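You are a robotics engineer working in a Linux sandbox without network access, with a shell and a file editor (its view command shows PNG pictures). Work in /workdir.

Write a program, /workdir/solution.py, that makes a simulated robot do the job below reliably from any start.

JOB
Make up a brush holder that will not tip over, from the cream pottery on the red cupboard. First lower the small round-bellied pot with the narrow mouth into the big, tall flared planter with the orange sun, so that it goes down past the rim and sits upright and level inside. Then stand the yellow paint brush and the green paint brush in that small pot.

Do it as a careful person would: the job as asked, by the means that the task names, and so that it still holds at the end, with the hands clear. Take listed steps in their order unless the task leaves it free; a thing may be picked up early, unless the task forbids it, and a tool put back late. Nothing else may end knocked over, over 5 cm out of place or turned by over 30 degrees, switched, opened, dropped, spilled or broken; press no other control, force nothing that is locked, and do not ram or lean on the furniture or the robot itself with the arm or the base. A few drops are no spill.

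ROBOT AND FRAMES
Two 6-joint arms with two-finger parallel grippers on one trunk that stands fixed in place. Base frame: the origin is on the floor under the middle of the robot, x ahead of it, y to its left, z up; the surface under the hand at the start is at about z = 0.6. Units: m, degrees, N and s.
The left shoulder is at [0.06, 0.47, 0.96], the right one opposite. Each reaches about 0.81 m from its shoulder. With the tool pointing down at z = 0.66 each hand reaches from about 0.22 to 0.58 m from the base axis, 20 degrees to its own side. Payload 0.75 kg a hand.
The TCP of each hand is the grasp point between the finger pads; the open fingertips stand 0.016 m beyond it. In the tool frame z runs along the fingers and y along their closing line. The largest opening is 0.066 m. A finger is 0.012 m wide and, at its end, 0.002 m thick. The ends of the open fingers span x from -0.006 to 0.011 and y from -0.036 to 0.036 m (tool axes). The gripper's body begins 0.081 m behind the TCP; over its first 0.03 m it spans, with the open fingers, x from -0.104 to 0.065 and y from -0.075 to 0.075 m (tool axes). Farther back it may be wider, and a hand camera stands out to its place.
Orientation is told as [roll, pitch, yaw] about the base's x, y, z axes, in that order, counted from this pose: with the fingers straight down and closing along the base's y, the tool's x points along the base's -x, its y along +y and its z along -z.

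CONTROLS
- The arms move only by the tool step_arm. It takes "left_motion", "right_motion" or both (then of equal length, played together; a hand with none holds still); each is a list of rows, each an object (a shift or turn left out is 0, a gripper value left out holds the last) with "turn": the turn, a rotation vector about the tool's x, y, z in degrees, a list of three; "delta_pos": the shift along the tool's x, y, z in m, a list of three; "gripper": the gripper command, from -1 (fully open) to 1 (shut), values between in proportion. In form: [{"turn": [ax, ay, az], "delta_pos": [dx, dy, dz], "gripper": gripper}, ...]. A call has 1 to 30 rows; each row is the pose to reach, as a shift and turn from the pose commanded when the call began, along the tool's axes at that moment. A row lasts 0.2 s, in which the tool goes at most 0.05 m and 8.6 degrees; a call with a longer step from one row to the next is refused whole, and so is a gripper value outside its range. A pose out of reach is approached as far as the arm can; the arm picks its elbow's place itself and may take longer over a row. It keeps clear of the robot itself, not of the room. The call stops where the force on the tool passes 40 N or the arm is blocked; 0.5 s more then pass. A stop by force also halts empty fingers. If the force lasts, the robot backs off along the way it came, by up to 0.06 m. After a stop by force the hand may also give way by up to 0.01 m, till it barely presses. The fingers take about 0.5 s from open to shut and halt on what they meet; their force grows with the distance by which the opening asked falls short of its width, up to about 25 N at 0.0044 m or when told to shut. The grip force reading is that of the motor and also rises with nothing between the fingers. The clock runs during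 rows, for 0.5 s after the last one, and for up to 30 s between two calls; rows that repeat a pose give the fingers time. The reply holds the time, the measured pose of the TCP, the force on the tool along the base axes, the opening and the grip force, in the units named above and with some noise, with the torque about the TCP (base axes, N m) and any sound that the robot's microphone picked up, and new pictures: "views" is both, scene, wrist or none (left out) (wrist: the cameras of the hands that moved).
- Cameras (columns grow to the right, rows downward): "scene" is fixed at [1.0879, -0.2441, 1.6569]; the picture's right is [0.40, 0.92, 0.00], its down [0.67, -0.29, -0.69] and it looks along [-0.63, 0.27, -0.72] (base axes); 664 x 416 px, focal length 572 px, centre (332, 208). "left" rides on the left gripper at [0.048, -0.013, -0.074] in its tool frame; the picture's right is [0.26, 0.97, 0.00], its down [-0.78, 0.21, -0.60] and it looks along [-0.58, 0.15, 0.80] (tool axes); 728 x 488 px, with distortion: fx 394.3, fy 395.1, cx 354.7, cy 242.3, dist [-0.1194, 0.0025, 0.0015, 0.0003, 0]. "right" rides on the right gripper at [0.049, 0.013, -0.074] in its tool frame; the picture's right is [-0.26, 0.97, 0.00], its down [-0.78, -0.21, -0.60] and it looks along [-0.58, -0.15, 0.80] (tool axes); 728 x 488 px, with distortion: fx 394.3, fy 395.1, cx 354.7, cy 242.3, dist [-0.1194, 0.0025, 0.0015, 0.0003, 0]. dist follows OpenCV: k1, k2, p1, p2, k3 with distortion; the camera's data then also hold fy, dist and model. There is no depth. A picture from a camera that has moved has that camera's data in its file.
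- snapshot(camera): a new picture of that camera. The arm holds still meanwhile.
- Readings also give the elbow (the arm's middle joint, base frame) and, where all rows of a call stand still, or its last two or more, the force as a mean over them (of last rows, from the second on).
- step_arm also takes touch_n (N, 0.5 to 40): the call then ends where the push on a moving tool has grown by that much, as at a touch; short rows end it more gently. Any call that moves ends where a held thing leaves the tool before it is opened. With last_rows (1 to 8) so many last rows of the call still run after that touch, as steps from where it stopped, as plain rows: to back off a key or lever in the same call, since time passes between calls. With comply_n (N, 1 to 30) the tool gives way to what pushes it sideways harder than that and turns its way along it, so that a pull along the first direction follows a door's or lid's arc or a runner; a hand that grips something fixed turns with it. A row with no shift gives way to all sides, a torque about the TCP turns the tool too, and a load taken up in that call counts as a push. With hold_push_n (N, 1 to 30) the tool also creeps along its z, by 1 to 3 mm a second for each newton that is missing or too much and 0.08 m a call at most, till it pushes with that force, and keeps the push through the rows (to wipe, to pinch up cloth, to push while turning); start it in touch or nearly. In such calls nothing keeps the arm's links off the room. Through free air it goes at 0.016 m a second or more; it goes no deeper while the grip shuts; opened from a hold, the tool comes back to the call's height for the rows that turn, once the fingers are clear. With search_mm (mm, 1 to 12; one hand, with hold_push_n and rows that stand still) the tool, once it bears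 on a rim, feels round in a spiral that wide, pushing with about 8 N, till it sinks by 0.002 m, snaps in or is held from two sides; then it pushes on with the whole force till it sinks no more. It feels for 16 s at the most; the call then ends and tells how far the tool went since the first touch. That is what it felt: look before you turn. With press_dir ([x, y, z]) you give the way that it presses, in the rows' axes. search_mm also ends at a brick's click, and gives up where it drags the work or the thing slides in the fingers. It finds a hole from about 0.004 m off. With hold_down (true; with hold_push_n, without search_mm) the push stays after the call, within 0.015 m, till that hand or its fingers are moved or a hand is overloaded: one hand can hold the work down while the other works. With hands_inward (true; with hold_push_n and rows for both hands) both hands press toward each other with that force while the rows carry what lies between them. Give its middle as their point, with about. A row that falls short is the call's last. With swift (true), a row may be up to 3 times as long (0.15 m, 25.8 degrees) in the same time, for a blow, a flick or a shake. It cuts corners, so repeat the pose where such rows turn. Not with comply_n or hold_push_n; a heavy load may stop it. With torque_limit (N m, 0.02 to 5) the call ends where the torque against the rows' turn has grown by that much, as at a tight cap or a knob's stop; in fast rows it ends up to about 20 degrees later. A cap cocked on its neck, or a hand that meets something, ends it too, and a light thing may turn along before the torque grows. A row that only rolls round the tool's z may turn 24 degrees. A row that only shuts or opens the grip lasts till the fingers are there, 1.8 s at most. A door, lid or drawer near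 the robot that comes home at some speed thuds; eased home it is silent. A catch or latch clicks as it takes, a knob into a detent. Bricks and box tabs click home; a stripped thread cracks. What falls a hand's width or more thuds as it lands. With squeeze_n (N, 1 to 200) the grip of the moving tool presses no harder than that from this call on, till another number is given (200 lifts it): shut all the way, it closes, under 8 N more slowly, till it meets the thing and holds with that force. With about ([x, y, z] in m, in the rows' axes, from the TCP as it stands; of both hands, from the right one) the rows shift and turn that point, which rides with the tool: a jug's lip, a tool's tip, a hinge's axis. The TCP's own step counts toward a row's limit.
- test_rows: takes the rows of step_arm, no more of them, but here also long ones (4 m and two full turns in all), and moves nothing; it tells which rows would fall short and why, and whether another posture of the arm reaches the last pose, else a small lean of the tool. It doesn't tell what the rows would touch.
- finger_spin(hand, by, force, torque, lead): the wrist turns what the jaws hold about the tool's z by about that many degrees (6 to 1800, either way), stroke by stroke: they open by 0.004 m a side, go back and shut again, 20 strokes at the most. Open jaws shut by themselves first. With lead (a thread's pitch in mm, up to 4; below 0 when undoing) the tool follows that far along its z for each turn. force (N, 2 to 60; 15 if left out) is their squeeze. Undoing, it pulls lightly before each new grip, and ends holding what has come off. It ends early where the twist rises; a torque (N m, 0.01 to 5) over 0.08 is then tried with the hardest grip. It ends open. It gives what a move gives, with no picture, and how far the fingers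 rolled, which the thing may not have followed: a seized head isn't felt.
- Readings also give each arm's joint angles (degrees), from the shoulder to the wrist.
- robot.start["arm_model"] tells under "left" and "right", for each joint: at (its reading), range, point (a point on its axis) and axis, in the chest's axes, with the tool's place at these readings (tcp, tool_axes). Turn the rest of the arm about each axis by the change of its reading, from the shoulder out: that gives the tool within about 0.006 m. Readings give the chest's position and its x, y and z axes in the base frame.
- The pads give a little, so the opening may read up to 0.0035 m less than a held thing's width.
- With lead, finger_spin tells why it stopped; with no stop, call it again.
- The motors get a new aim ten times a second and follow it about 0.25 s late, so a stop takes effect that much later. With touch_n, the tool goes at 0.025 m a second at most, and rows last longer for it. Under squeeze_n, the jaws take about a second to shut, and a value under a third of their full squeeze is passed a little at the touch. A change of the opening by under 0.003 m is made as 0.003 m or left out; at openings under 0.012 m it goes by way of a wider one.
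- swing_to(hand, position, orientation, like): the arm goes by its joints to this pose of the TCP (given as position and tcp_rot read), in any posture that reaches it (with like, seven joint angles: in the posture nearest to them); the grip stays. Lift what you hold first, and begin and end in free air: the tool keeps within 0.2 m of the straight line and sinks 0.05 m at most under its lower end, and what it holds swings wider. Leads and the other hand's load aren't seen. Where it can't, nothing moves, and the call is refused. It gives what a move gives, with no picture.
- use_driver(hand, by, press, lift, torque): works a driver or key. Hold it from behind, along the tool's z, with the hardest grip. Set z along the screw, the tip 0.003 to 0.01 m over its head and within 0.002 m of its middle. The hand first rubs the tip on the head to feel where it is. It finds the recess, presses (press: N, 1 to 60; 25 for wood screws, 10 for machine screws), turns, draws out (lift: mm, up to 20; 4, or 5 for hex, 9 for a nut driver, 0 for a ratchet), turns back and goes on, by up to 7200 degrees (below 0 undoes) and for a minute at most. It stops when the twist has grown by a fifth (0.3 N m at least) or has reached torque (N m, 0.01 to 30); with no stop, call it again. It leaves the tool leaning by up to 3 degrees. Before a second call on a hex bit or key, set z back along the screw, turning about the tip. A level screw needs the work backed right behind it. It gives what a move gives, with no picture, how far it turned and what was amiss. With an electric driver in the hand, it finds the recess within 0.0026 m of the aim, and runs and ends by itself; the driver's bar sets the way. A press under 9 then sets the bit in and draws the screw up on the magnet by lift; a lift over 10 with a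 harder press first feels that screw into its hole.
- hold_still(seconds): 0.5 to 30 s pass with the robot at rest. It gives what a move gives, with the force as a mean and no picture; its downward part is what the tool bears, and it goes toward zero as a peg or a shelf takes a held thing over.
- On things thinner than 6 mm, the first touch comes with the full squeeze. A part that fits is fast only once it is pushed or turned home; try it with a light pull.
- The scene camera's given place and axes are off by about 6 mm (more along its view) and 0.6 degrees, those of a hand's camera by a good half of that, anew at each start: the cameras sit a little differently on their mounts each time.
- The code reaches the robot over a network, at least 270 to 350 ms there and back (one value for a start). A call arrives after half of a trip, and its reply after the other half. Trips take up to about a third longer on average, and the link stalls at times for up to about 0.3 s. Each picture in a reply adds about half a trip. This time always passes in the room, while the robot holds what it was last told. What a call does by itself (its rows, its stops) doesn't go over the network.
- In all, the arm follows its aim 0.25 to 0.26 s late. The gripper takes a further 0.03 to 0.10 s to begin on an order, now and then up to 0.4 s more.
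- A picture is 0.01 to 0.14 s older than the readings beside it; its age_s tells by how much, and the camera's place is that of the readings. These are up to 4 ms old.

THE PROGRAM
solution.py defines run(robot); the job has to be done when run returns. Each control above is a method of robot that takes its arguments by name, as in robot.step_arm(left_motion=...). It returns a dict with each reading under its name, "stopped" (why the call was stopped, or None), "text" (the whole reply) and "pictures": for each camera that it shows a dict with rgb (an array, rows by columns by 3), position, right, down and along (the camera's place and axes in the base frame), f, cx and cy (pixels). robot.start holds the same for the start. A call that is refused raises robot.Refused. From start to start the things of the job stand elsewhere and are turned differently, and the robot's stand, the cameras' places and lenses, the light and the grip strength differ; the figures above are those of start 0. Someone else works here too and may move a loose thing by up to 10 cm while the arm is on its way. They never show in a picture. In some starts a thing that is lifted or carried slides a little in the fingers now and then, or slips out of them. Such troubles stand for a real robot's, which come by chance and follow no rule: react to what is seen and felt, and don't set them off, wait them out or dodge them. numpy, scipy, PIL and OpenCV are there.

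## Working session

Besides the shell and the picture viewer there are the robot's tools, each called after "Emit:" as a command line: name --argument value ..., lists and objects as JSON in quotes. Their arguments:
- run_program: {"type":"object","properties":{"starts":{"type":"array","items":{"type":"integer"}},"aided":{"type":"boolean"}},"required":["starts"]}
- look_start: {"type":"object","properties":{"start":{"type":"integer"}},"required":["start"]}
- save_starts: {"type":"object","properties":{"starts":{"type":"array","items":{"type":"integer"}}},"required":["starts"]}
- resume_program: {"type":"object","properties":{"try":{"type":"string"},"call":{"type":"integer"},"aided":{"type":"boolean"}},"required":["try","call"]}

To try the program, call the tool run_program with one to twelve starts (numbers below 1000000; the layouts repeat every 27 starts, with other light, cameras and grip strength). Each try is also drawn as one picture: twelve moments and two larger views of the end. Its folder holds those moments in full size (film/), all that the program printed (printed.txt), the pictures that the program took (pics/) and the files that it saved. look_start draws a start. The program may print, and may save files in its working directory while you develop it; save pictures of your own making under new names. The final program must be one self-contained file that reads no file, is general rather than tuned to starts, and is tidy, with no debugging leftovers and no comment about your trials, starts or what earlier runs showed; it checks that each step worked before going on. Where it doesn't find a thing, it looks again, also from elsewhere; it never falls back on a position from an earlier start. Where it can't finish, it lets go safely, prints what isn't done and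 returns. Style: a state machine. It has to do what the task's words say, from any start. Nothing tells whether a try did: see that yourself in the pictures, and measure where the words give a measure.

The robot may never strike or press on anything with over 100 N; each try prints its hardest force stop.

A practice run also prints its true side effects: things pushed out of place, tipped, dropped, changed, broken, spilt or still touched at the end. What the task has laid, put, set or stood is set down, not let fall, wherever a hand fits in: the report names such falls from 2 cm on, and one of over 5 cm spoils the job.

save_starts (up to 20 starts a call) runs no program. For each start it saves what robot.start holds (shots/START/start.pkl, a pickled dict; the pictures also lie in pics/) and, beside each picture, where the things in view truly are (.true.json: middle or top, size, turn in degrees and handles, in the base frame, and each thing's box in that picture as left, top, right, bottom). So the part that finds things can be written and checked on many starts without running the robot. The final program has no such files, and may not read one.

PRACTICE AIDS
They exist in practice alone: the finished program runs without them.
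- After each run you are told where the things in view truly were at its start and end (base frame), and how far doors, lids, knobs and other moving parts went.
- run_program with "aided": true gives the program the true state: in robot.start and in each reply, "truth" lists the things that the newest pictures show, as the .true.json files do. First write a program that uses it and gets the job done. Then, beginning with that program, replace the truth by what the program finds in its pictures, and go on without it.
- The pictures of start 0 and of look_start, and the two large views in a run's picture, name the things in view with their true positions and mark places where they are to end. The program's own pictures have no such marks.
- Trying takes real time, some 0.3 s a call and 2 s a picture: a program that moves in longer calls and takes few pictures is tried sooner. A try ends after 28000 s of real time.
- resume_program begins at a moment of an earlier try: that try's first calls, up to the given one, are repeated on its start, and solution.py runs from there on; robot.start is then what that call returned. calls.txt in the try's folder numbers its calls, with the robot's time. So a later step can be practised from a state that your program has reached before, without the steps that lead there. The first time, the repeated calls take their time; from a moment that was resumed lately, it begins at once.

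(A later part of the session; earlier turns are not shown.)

Emit:
run_program --starts '[324,325,326,327,328,329,330,331,332,333,334,335]'

```text
start 324: the program ran to its end; ended at 318 s after 122 calls; force stops 0; side effects: none; picture: runs/030_start324/film.png
truly, at the start (base frame, m): sun pinch pot middle [0.449, 0.085, 0.641], turned -53.0 degrees; sun planter top [0.351, 0.182, 0.607], turned -136.0 degrees; paint brush middle [0.277, -0.013, 0.604], turned -36.0 degrees; paint brush middle [0.54, 0.215, 0.604], turned -57.0 degrees; envelope pack middle [0.499, 0.389, 1.024], turned -45.0 degrees; striped mug middle [0.403, 0.53, 1.051], turned -45.0 degrees; voucher stand middle [0.554, 0.451, 1.105], turned -45.0 degrees; saucer middle [0.654, 0.287, 1.03], turned -53.0 degrees; cream bud vase middle [0.654, 0.287, 1.078], turned -53.0 degrees; sun planter middle [0.351, 0.182, 0.657], turned -136.0 degrees; glazed vase middle [0.29, 0.643, 1.086], turned 88.0 degrees; candle holder middle [0.736, 0.205, 1.039], turned -45.0 degrees; candle middle [0.736, 0.205, 1.135], turned -45.0 degrees; key bunch middle [0.183, 0.234, 0.61], turned -25.0 degrees; rota sheet middle [0.174, 0.227, 0.601], its own corners [[0.06, 0.292, 0.601], [0.08, 0.134, 0.6], [0.289, 0.161, 0.605], [0.267, 0.32, 0.6]], 100% lying open; sun bowl middle [0.555, -0.019, 0.636], turned -65.0 degrees
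truly, at the end (base frame, m): sun pinch pot middle [0.355, 0.182, 0.648], turned -15.0 degrees; sun planter top [0.353, 0.182, 0.607], turned -137.0 degrees; paint brush middle [0.328, 0.17, 0.689], turned -158.0 degrees; sun cup top [0.355, 0.182, 0.614], turned -15.0 degrees; paint brush middle [0.353, 0.149, 0.698], turned -117.0 degrees; striped mug middle [0.403, 0.53, 1.051], turned -45.0 degrees; envelope pack middle [0.499, 0.389, 1.024], turned -45.0 degrees; glazed vase middle [0.29, 0.643, 1.086], turned 88.0 degrees; voucher stand middle [0.554, 0.451, 1.105], turned -45.0 degrees; cream bud vase middle [0.654, 0.287, 1.078], turned -53.0 degrees; saucer middle [0.654, 0.287, 1.03], turned -53.0 degrees
truly, parts that move: red cupboard right door turns from 0 (shut) to 110 (open) degrees: 0 at the start, 0 to 0 on the way, 0 at the end
Setback: the right arm stopped in row 1 (right hand): the held thing left the tool; the commanded pose is now the measured one
Done: the pot sits in the planter and both brushes stand in it

start 325: the program ran to its end; ended at 213 s after 89 calls; force stops 0; side effects: none; picture: runs/030_start325/film.png
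truly, at the start (base frame, m): sun pinch pot middle [0.395, 0.147, 0.641], turned -165.0 degrees; sun planter top [0.348, 0.327, 0.607], turned -126.0 degrees; paint brush middle [0.285, 0.026, 0.604], turned -24.0 degrees; paint brush middle [0.484, 0.205, 0.604], turned 131.0 degrees; envelope pack middle [0.464, 0.424, 1.024], turned -45.0 degrees; voucher stand middle [0.519, 0.487, 1.105], turned -45.0 degrees; sun planter middle [0.348, 0.327, 0.657], turned -126.0 degrees; saucer middle [0.618, 0.322, 1.03], turned -53.0 degrees; sun bowl middle [0.52, 0.017, 0.636], turned -65.0 degrees; key bunch middle [0.147, 0.269, 0.61], turned -25.0 degrees; rota sheet middle [0.139, 0.262, 0.601], its own corners [[0.024, 0.328, 0.601], [0.045, 0.169, 0.6], [0.253, 0.197, 0.605], [0.232, 0.355, 0.6]], 100% lying open
truly, at the end (base frame, m): sun pinch pot middle [0.35, 0.327, 0.648], turned -51.0 degrees; sun planter top [0.348, 0.327, 0.607], turned -126.0 degrees; paint brush middle [0.378, 0.335, 0.689], turned 19.0 degrees; sun cup top [0.35, 0.327, 0.614], turned -51.0 degrees; paint brush middle [0.38, 0.321, 0.694], turned 15.0 degrees; envelope pack middle [0.464, 0.424, 1.024], turned -45.0 degrees; voucher stand middle [0.519, 0.487, 1.105], turned -45.0 degrees; saucer middle [0.618, 0.322, 1.03], turned -53.0 degrees; sun planter middle [0.348, 0.327, 0.656], turned -126.0 degrees
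truly, parts that move: red cupboard right door turns from 0 (shut) to 110 (open) degrees: 0 at the start, 0 to 0 on the way, 0 at the end
Setback: the green brush is not between the fingers
Done: the pot sits in the planter and both brushes stand in it

start 326: the program ran to its end; ended at 232 s after 95 calls; force stops 0; side effects: none; picture: runs/030_start326/film.png
truly, at the start (base frame, m): sun pinch pot middle [0.413, 0.121, 0.641], turned -53.0 degrees; sun planter top [0.33, 0.241, 0.607], turned -53.0 degrees; paint brush middle [0.378, -0.08, 0.604], turned 164.0 degrees; sun cup top [0.413, 0.121, 0.607], turned -53.0 degrees; paint brush middle [0.508, 0.267, 0.604], turned -72.0 degrees; envelope pack middle [0.464, 0.424, 1.024], turned -45.0 degrees; saucer middle [0.618, 0.322, 1.03], turned -53.0 degrees; cream bud vase middle [0.618, 0.322, 1.078], turned -53.0 degrees; voucher stand middle [0.519, 0.487, 1.105], turned -45.0 degrees; striped mug middle [0.368, 0.565, 1.051], turned -45.0 degrees; candle holder middle [0.7, 0.24, 1.039], turned -45.0 degrees; sun planter middle [0.33, 0.241, 0.657], turned -53.0 degrees; candle middle [0.7, 0.24, 1.135], turned -45.0 degrees; sun bowl middle [0.52, 0.017, 0.636], turned -65.0 degrees; doodled cup middle [0.587, -0.134, 0.635], turned -53.0 degrees; glazed vase middle [0.255, 0.679, 1.086], turned 88.0 degrees
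truly, at the end (base frame, m): sun pinch pot middle [0.331, 0.241, 0.648], turned 15.0 degrees; sun planter top [0.33, 0.241, 0.607], turned -53.0 degrees; paint brush middle [0.36, 0.24, 0.689], turned 2.0 degrees; sun cup top [0.331, 0.241, 0.614], turned 15.0 degrees; paint brush middle [0.36, 0.23, 0.693], turned 2.0 degrees; envelope pack middle [0.464, 0.424, 1.024], turned -45.0 degrees; striped mug middle [0.368, 0.565, 1.051], turned -45.0 degrees; voucher stand middle [0.519, 0.487, 1.105], turned -45.0 degrees; glazed vase middle [0.255, 0.679, 1.086], turned 88.0 degrees; cream bud vase middle [0.618, 0.322, 1.078], turned -53.0 degrees; saucer middle [0.618, 0.322, 1.03], turned -53.0 degrees; candle middle [0.7, 0.24, 1.135], turned -45.0 degrees
truly, parts that move: red cupboard right door turns from 0 (shut) to 110 (open) degrees: 0 at the start, 0 to 0 on the way, 0 at the end
Setback: the left arm stopped in row 5 (left hand): the held thing left the tool; the commanded pose is now the measured one
Done: the pot sits in the planter and both brushes stand in it

start 327: the program ran to its end; ended at 266 s after 110 calls; force stops 0; side effects: none; picture: runs/030_start327/film.png
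truly, at the start (base frame, m): sun pinch pot middle [0.409, -0.231, 0.641], turned -104.0 degrees; sun planter top [0.464, -0.052, 0.607], turned -67.0 degrees; paint brush middle [0.237, -0.264, 0.604], turned -96.0 degrees; paint brush middle [0.518, -0.356, 0.604], turned 90.0 degrees; key bunch middle [0.295, 0.036, 0.61], turned -70.0 degrees; sun planter middle [0.464, -0.052, 0.657], turned -67.0 degrees; rota sheet middle [0.283, 0.037, 0.601], its own corners [[0.249, 0.165, 0.601], [0.152, 0.038, 0.6], [0.318, -0.09, 0.605], [0.415, 0.037, 0.6]], 100% lying open; sun bowl middle [0.379, -0.406, 0.636], turned -110.0 degrees; doodled cup middle [0.32, -0.56, 0.635], turned -98.0 degrees; envelope pack middle [0.628, -0.078, 1.024], turned -90.0 degrees; saucer middle [0.665, -0.26, 1.03], turned -98.0 degrees; cream bud vase middle [0.665, -0.26, 1.078], turned -98.0 degrees
truly, at the end (base frame, m): sun pinch pot middle [0.464, -0.052, 0.648], turned 141.0 degrees; sun planter top [0.464, -0.052, 0.607], turned -67.0 degrees; paint brush middle [0.436, -0.044, 0.689], turned 167.0 degrees; sun cup top [0.464, -0.052, 0.614], turned 141.0 degrees; paint brush middle [0.489, -0.072, 0.694], turned -63.0 degrees; candle middle [0.665, -0.375, 1.135], turned -90.0 degrees; candle holder middle [0.665, -0.375, 1.039], turned -90.0 degrees; cream bud vase middle [0.665, -0.26, 1.078], turned -98.0 degrees; saucer middle [0.665, -0.26, 1.03], turned -98.0 degrees; card pack middle [0.662, -0.494, 1.059], turned -90.0 degrees; card holder middle [0.661, -0.494, 1.072], turned -90.0 degrees; terracotta cup middle [0.625, -0.608, 1.054], turned -98.0 degrees
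Setback: the right arm stopped in row 6 (right hand): the held thing left the tool; the commanded pose is now the measured one
Setback: the right arm stopped in row 6 (right hand): the held thing left the tool; the commanded pose is now the measured one
Done: the pot sits in the planter and both brushes stand in it

start 328: the program ran to its end; ended at 274 s after 104 calls; force stops 0; side effects: none; picture: runs/030_start328/film.png
truly, at the start (base frame, m): sun pinch pot middle [0.449, 0.085, 0.641], turned -53.0 degrees; sun planter top [0.365, 0.205, 0.607], turned -53.0 degrees; paint brush middle [0.378, -0.076, 0.604], turned 153.0 degrees; paint brush middle [0.483, 0.268, 0.604], turned 140.0 degrees; envelope pack middle [0.499, 0.389, 1.024], turned -45.0 degrees; striped mug middle [0.403, 0.53, 1.051], turned -45.0 degrees; saucer middle [0.654, 0.287, 1.03], turned -53.0 degrees; cream bud vase middle [0.654, 0.287, 1.078], turned -53.0 degrees; sun planter middle [0.365, 0.205, 0.657], turned -53.0 degrees; glazed vase middle [0.29, 0.643, 1.086], turned 88.0 degrees; candle holder middle [0.736, 0.205, 1.039], turned -45.0 degrees; candle middle [0.736, 0.205, 1.135], turned -45.0 degrees; key bunch middle [0.183, 0.234, 0.61], turned -25.0 degrees; rota sheet middle [0.174, 0.227, 0.601], its own corners [[0.06, 0.292, 0.601], [0.08, 0.134, 0.6], [0.289, 0.161, 0.605], [0.267, 0.32, 0.6]], 100% lying open
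truly, at the end (base frame, m): sun pinch pot middle [0.367, 0.203, 0.648], turned -23.0 degrees; paint brush middle [0.338, 0.203, 0.689], turned 174.0 degrees; sun cup top [0.367, 0.203, 0.614], turned -23.0 degrees; paint brush middle [0.337, 0.193, 0.693], turned 174.0 degrees; striped mug middle [0.403, 0.53, 1.051], turned -45.0 degrees; envelope pack middle [0.499, 0.389, 1.024], turned -45.0 degrees; glazed vase middle [0.29, 0.643, 1.086], turned 88.0 degrees; cream bud vase middle [0.654, 0.287, 1.078], turned -53.0 degrees; saucer middle [0.654, 0.287, 1.03], turned -53.0 degrees
truly, parts that move: red cupboard right door turns from 0 (shut) to 110 (open) degrees: 0 at the start, 0 to 0 on the way, 0 at the end
Done: the pot sits in the planter and both brushes stand in it

start 329: the program ran to its end; ended at 198 s after 80 calls; force stops 0; side effects: none; picture: runs/030_start329/film.png
truly, at the start (base frame, m): sun pinch pot middle [0.351, -0.194, 0.641], turned -168.0 degrees; sun planter top [0.465, 0.008, 0.607], turned -169.0 degrees; paint brush middle [0.265, -0.209, 0.604], turned -98.0 degrees; sun cup top [0.351, -0.194, 0.607], turned -168.0 degrees; paint brush middle [0.503, -0.306, 0.604], turned 99.0 degrees; key bunch middle [0.295, 0.086, 0.61], turned -70.0 degrees; sun planter middle [0.465, 0.008, 0.657], turned -169.0 degrees; rota sheet middle [0.283, 0.087, 0.601], its own corners [[0.249, 0.215, 0.601], [0.152, 0.088, 0.6], [0.318, -0.04, 0.605], [0.415, 0.087, 0.6]], 100% lying open; envelope pack middle [0.628, -0.028, 1.024], turned -90.0 degrees; sun bowl middle [0.379, -0.356, 0.636], turned -110.0 degrees; terracotta cup middle [0.625, -0.558, 1.054], turned -98.0 degrees; card pack middle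 [0.662, -0.443, 1.059], turned -90.0 degrees; candle holder middle [0.665, -0.325, 1.039], turned -90.0 degrees; card holder middle [0.661, -0.443, 1.072], turned -90.0 degrees; doodled cup middle [0.32, -0.51, 0.635], turned -98.0 degrees; candle middle [0.665, -0.325, 1.135], turned -90.0 degrees
truly, at the end (base frame, m): sun pinch pot middle [0.469, 0.008, 0.648], turned 110.0 degrees; sun planter top [0.466, 0.007, 0.607], turned -169.0 degrees; paint brush middle [0.441, 0.017, 0.689], turned 161.0 degrees; sun cup top [0.469, 0.008, 0.614], turned 110.0 degrees; paint brush middle [0.493, -0.01, 0.693], turned -60.0 degrees; candle middle [0.665, -0.325, 1.135], turned -90.0 degrees; candle holder middle [0.665, -0.325, 1.039], turned -90.0 degrees; glazed vase middle [0.66, 0.3, 1.086], turned 43.0 degrees; glazed pinch pot middle [0.66, 0.42, 1.051], turned -171.0 degrees; card pack middle [0.662, -0.443, 1.059], turned -90.0 degrees; card holder middle [0.661, -0.443, 1.072], turned -90.0 degrees; terracotta cup middle [0.625, -0.558, 1.054], turned -98.0 degrees; cream bud vase middle [0.665, -0.209, 1.078], turned -98.0 degrees; saucer middle [0.665, -0.209, 1.03], turned -98.0 degrees; glazed beaker middle [0.66, 0.53, 1.066], turned -143.0 degrees
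Done: the pot sits in the planter and both brushes stand in it

start 330: the program ran to its end; ended at 294 s after 118 calls; force stops 0; side effects: none; picture: runs/030_start330/film.png
truly, at the start (base frame, m): sun pinch pot middle [0.484, 0.05, 0.641], turned -53.0 degrees; sun planter top [0.409, 0.307, 0.607], turned 151.0 degrees; paint brush middle [0.382, -0.058, 0.604], turned -36.0 degrees; paint brush middle [0.547, 0.141, 0.604], turned -46.0 degrees; envelope pack middle [0.535, 0.354, 1.024], turned -45.0 degrees; striped mug middle [0.439, 0.495, 1.051], turned -45.0 degrees; voucher stand middle [0.59, 0.416, 1.105], turned -45.0 degrees; saucer middle [0.689, 0.251, 1.03], turned -53.0 degrees; sun planter middle [0.409, 0.307, 0.657], turned 151.0 degrees; cream bud vase middle [0.689, 0.251, 1.078], turned -53.0 degrees; glazed vase middle [0.325, 0.608, 1.086], turned 88.0 degrees; key bunch middle [0.218, 0.198, 0.61], turned -25.0 degrees; candle holder middle [0.771, 0.17, 1.039], turned -45.0 degrees; sun bowl middle [0.591, -0.054, 0.636], turned -65.0 degrees; rota sheet middle [0.209, 0.191, 0.601], its own corners [[0.095, 0.257, 0.601], [0.116, 0.099, 0.6], [0.324, 0.126, 0.605], [0.303, 0.284, 0.6]], 100% lying open
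truly, at the end (base frame, m): sun pinch pot middle [0.411, 0.306, 0.648], turned -3.0 degrees; sun planter top [0.409, 0.307, 0.607], turned 150.0 degrees; paint brush middle [0.395, 0.33, 0.69], turned 130.0 degrees; sun cup top [0.411, 0.306, 0.614], turned -3.0 degrees; paint brush middle [0.435, 0.287, 0.69], turned -25.0 degrees; striped mug middle [0.439, 0.495, 1.051], turned -45.0 degrees; glazed vase middle [0.325, 0.608, 1.086], turned 88.0 degrees; envelope pack middle [0.535, 0.354, 1.024], turned -45.0 degrees; voucher stand middle [0.59, 0.416, 1.105], turned -45.0 degrees; cream bud vase middle [0.689, 0.251, 1.078], turned -53.0 degrees; saucer middle [0.689, 0.251, 1.03], turned -53.0 degrees
truly, parts that move: red cupboard right door turns from 0 (shut) to 110 (open) degrees: 0 at the start, 0 to 0 on the way, 0 at the end
Done: the pot sits in the planter and both brushes stand in it

start 331: the program ran to its end; ended at 330 s after 133 calls; force stops 0; side effects: none; picture: runs/030_start331/film.png
truly, at the start (base frame, m): sun pinch pot middle [0.378, -0.057, 0.641], turned -98.0 degrees; sun planter top [0.505, 0.166, 0.607], turned -55.0 degrees; paint brush middle [0.261, -0.123, 0.604], turned -94.0 degrees; sun cup top [0.378, -0.057, 0.607], turned -98.0 degrees; paint brush middle [0.513, -0.164, 0.604], turned -109.0 degrees; candle holder middle [0.665, -0.175, 1.039], turned -90.0 degrees; card pack middle [0.662, -0.294, 1.059], turned -90.0 degrees; card holder middle [0.661, -0.294, 1.072], turned -90.0 degrees; sun bowl middle [0.379, -0.206, 0.636], turned -110.0 degrees; envelope pack middle [0.628, 0.122, 1.024], turned -90.0 degrees; saucer middle [0.665, -0.06, 1.03], turned -98.0 degrees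; candle middle [0.665, -0.175, 1.135], turned -90.0 degrees; doodled cup middle [0.32, -0.36, 0.635], turned -98.0 degrees; cream bud vase middle [0.665, -0.06, 1.078], turned -98.0 degrees; sun planter middle [0.505, 0.166, 0.657], turned -55.0 degrees; voucher stand middle [0.711, 0.127, 1.105], turned -90.0 degrees
truly, at the end (base frame, m): sun pinch pot middle [0.507, 0.162, 0.648], turned -93.0 degrees; sun planter top [0.503, 0.165, 0.607], turned -54.0 degrees; paint brush middle [0.502, 0.191, 0.689], turned 106.0 degrees; sun cup top [0.507, 0.162, 0.614], turned -93.0 degrees; paint brush middle [0.535, 0.148, 0.693], turned -51.0 degrees; terracotta cup middle [0.625, -0.408, 1.054], turned -98.0 degrees; card pack middle [0.662, -0.294, 1.059], turned -90.0 degrees; striped mug middle [0.66, 0.29, 1.051], turned -90.0 degrees; card holder middle [0.661, -0.294, 1.072], turned -90.0 degrees; envelope pack middle [0.628, 0.122, 1.024], turned -90.0 degrees; candle holder middle [0.665, -0.175, 1.039], turned -90.0 degrees; candle middle [0.665, -0.175, 1.135], turned -90.0 degrees
Setback: the left arm stopped in row 7 (left hand): the held thing left the tool; the commanded pose is now the measured one
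Done: the pot sits in the planter and both brushes stand in it

start 332: the program ran to its end; ended at 389 s after 159 calls; force stops 0; side effects: none; picture: runs/030_start332/film.png
truly, at the start (base frame, m): sun pinch pot middle [0.473, -0.11, 0.641], turned -175.0 degrees; sun planter top [0.556, 0.073, 0.607], turned 175.0 degrees; paint brush middle [0.259, -0.198, 0.604], turned 93.0 degrees; paint brush middle [0.59, -0.205, 0.604], turned -60.0 degrees; terracotta cup middle [0.675, -0.458, 1.054], turned -98.0 degrees; card pack middle [0.712, -0.344, 1.059], turned -90.0 degrees; card holder middle [0.711, -0.344, 1.072], turned -90.0 degrees; candle holder middle [0.715, -0.225, 1.039], turned -90.0 degrees; envelope pack middle [0.678, 0.072, 1.024], turned -90.0 degrees; candle middle [0.715, -0.225, 1.135], turned -90.0 degrees; sun bowl middle [0.429, -0.256, 0.636], turned -110.0 degrees; doodled cup middle [0.37, -0.41, 0.635], turned -98.0 degrees; pink bud vase middle [0.74, -0.533, 1.096], turned -98.0 degrees; saucer middle [0.715, -0.11, 1.03], turned -98.0 degrees; cream bud vase middle [0.715, -0.11, 1.078], turned -98.0 degrees; sun planter middle [0.556, 0.073, 0.657], turned 175.0 degrees
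truly, at the end (base frame, m): sun pinch pot middle [0.535, 0.079, 0.648], turned -105.0 degrees; sun planter top [0.534, 0.079, 0.607], turned 168.0 degrees; paint brush middle [0.53, 0.05, 0.689], turned -100.0 degrees; sun cup top [0.535, 0.079, 0.614], turned -105.0 degrees; paint brush middle [0.517, 0.105, 0.701], turned 108.0 degrees; terracotta cup middle [0.675, -0.458, 1.054], turned -98.0 degrees
Done: the pot sits in the planter and both brushes stand in it

start 333: the program ran to its end; ended at 206 s after 85 calls; force stops 0; side effects: none; picture: runs/030_start333/film.png
truly, at the start (base frame, m): sun pinch pot middle [0.378, -0.307, 0.641], turned -98.0 degrees; paint brush middle [0.239, -0.219, 0.604], turned 47.0 degrees; sun cup top [0.378, -0.307, 0.607], turned -98.0 degrees; paint brush middle [0.514, -0.396, 0.604], turned -101.0 degrees; candle holder middle [0.665, -0.425, 1.039], turned -90.0 degrees; key bunch middle [0.295, -0.014, 0.61], turned -70.0 degrees; rota sheet middle [0.283, -0.013, 0.601], its own corners [[0.249, 0.115, 0.601], [0.152, -0.012, 0.6], [0.318, -0.14, 0.605], [0.415, -0.013, 0.6]], 100% lying open; card pack middle [0.662, -0.544, 1.059], turned -90.0 degrees; card holder middle [0.661, -0.544, 1.072], turned -90.0 degrees; saucer middle [0.665, -0.31, 1.03], turned -98.0 degrees; cream bud vase middle [0.665, -0.31, 1.078], turned -98.0 degrees; sun planter middle [0.486, -0.104, 0.657], turned 104.0 degrees; sun bowl middle [0.379, -0.456, 0.636], turned -110.0 degrees; envelope pack middle [0.628, -0.128, 1.024], turned -90.0 degrees; doodled cup middle [0.32, -0.61, 0.635], turned -98.0 degrees
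truly, at the end (base frame, m): sun pinch pot middle [0.489, -0.102, 0.648], turned -173.0 degrees; paint brush middle [0.505, -0.078, 0.689], turned 54.0 degrees; paint brush middle [0.47, -0.127, 0.693], turned -106.0 degrees; cream bud vase middle [0.665, -0.31, 1.078], turned -98.0 degrees; saucer middle [0.665, -0.31, 1.03], turned -98.0 degrees; candle holder middle [0.665, -0.425, 1.039], turned -90.0 degrees; envelope pack middle [0.628, -0.128, 1.024], turned -90.0 degrees; card pack middle [0.662, -0.544, 1.059], turned -90.0 degrees; card holder middle [0.661, -0.544, 1.072], turned -90.0 degrees
Done: the pot sits in the planter and both brushes stand in it

start 334: the program ran to its end; ended at 314 s after 131 calls; force stops 0; side effects: none; picture: runs/030_start334/film.png
truly, at the start (base frame, m): sun pinch pot middle [0.484, 0.05, 0.641], turned -53.0 degrees; sun planter top [0.382, 0.273, 0.607], turned 59.0 degrees; paint brush middle [0.443, -0.159, 0.604], turned 156.0 degrees; paint brush middle [0.546, 0.181, 0.604], turned -180.0 degrees; envelope pack middle [0.534, 0.354, 1.024], turned -45.0 degrees; voucher stand middle [0.589, 0.416, 1.105], turned -45.0 degrees; striped mug middle [0.438, 0.495, 1.051], turned -45.0 degrees; saucer middle [0.689, 0.252, 1.03], turned -53.0 degrees; cream bud vase middle [0.689, 0.252, 1.078], turned -53.0 degrees; sun planter middle [0.382, 0.273, 0.657], turned 59.0 degrees; candle holder middle [0.771, 0.17, 1.039], turned -45.0 degrees; glazed vase middle [0.325, 0.608, 1.086], turned 88.0 degrees; candle middle [0.771, 0.17, 1.135], turned -45.0 degrees; key bunch middle [0.218, 0.198, 0.61], turned -25.0 degrees; sun bowl middle [0.591, -0.054, 0.636], turned -65.0 degrees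; rota sheet middle [0.209, 0.192, 0.601], its own corners [[0.095, 0.257, 0.601], [0.116, 0.099, 0.6], [0.324, 0.126, 0.605], [0.303, 0.285, 0.6]], 100% lying open
truly, at the end (base frame, m): sun pinch pot middle [0.383, 0.27, 0.648], turned 71.0 degrees; sun planter top [0.382, 0.273, 0.607], turned 59.0 degrees; paint brush middle [0.409, 0.257, 0.689], turned -20.0 degrees; sun cup top [0.383, 0.27, 0.614], turned 71.0 degrees; paint brush middle [0.354, 0.282, 0.695], turned 130.0 degrees; striped mug middle [0.438, 0.495, 1.051], turned -45.0 degrees; glazed vase middle [0.325, 0.608, 1.086], turned 88.0 degrees; envelope pack middle [0.534, 0.354, 1.024], turned -45.0 degrees; voucher stand middle [0.589, 0.416, 1.105], turned -45.0 degrees; cream bud vase middle [0.689, 0.252, 1.078], turned -53.0 degrees; saucer middle [0.689, 0.252, 1.03], turned -53.0 degrees
truly, parts that move: red cupboard right door turns from 0 (shut) to 110 (open) degrees: 0 at the start, 0 to 0 on the way, 0 at the end
Setback: the left arm stopped in row 7 (left hand): the held thing left the tool; the commanded pose is now the measured one
Done: the pot sits in the planter and both brushes stand in it

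start 335: the program ran to its end; ended at 330 s after 134 calls; force stops 0; side effects: none; picture: runs/030_start335/film.png
truly, at the start (base frame, m): sun pinch pot middle [0.496, 0.128, 0.641], turned 135.0 degrees; sun planter top [0.337, 0.158, 0.607], turned 44.0 degrees; paint brush middle [0.432, -0.088, 0.604], turned 138.0 degrees; sun cup top [0.496, 0.128, 0.607], turned 135.0 degrees; paint brush middle [0.465, 0.272, 0.604], turned -50.0 degrees; envelope pack middle [0.499, 0.389, 1.024], turned -45.0 degrees; voucher stand middle [0.554, 0.451, 1.105], turned -45.0 degrees; striped mug middle [0.403, 0.53, 1.051], turned -45.0 degrees; saucer middle [0.654, 0.287, 1.03], turned -53.0 degrees; cream bud vase middle [0.654, 0.287, 1.078], turned -53.0 degrees; sun planter middle [0.337, 0.158, 0.657], turned 44.0 degrees; glazed vase middle [0.29, 0.643, 1.086], turned 88.0 degrees; candle holder middle [0.736, 0.205, 1.039], turned -45.0 degrees; candle middle [0.736, 0.205, 1.135], turned -45.0 degrees; sun bowl middle [0.555, -0.019, 0.636], turned -65.0 degrees; key bunch middle [0.183, 0.234, 0.61], turned -25.0 degrees
truly, at the end (base frame, m): sun pinch pot middle [0.338, 0.154, 0.648], turned 32.0 degrees; sun planter top [0.337, 0.158, 0.607], turned 44.0 degrees; paint brush middle [0.311, 0.165, 0.689], turned 163.0 degrees; sun cup top [0.338, 0.154, 0.614], turned 32.0 degrees; paint brush middle [0.366, 0.17, 0.701], turned -1.0 degrees; striped mug middle [0.403, 0.53, 1.051], turned -45.0 degrees; envelope pack middle [0.499, 0.389, 1.024], turned -45.0 degrees; glazed vase middle [0.29, 0.643, 1.086], turned 88.0 degrees; voucher stand middle [0.554, 0.451, 1.105], turned -45.0 degrees; cream bud vase middle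 [0.654, 0.287, 1.078], turned -53.0 degrees; saucer middle [0.654, 0.287, 1.03], turned -53.0 degrees
truly, parts that move: red cupboard right door turns from 0 (shut) to 110 (open) degrees: 0 at the start, 0 to 0 on the way, 0 at the end
Setback: the left arm stopped in row 10 (left hand): the held thing left the tool; the commanded pose is now the measured one
Setback: the left arm stopped in row 7 (left hand): the held thing left the tool; the commanded pose is now the measured one
Done: the pot sits in the planter and both brushes stand in it
```

```bash
cd /workdir && ls && cp -r src old/src_v7 && wc -l src/* && cat build.sh
```

```text
__pycache__
all.py
build.sh
e1.py
e2.py
e3.py
e4.py
ed.py
fitfinger.py
fitshape.py
laytop.py
lib.py
logm.py
m0.png
m1.png
m2.png
ml.png
mont.py
mr.png
o0.txt
o1.txt
old
pics
runs
shape.pkl
shots
solution.py
src
start0
summ.py
syn0.txt
syn1.txt
t.png
t1.py
t2.png
t2.py
t3.py
t_astray.py
t_back.py
t_beam.py
t_goal.py
t_gone.py
t_head.py
t_log.py
t_moves.py
t_path.py
t_plan.py
t_scene.py
t_show.py
t_stand.py
t_syn.py
t_tip.py
t_tip2.py
t_tipdata.py
t_tipplan.py
tip.pkl
topview.py
tr.sh
vm.py
   156 src/a_kin.py
    89 src/b_view.py
   269 src/c_things.py
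   322 src/d_world.py
   370 src/e_find.py
   192 src/f_space.py
   353 src/g_plan.py
   130 src/h_arm.py
   516 src/i_job.py
   122 src/z_dev.py
  2519 total
#!/bin/sh
# ./build.sh dev ['{"pot":3}'] | final
cd /workdir; if [ "$1" = final ]; then cat src/[a-y]_*.py > solution.py; else cat src/[a-z]_*.py > solution.py; [ -n "$2" ] && sed -i "s/^INJECT = {}   #INJ/INJECT = $2/" solution.py; fi; python3 -m py_compile solution.py && wc -l solution.py
```

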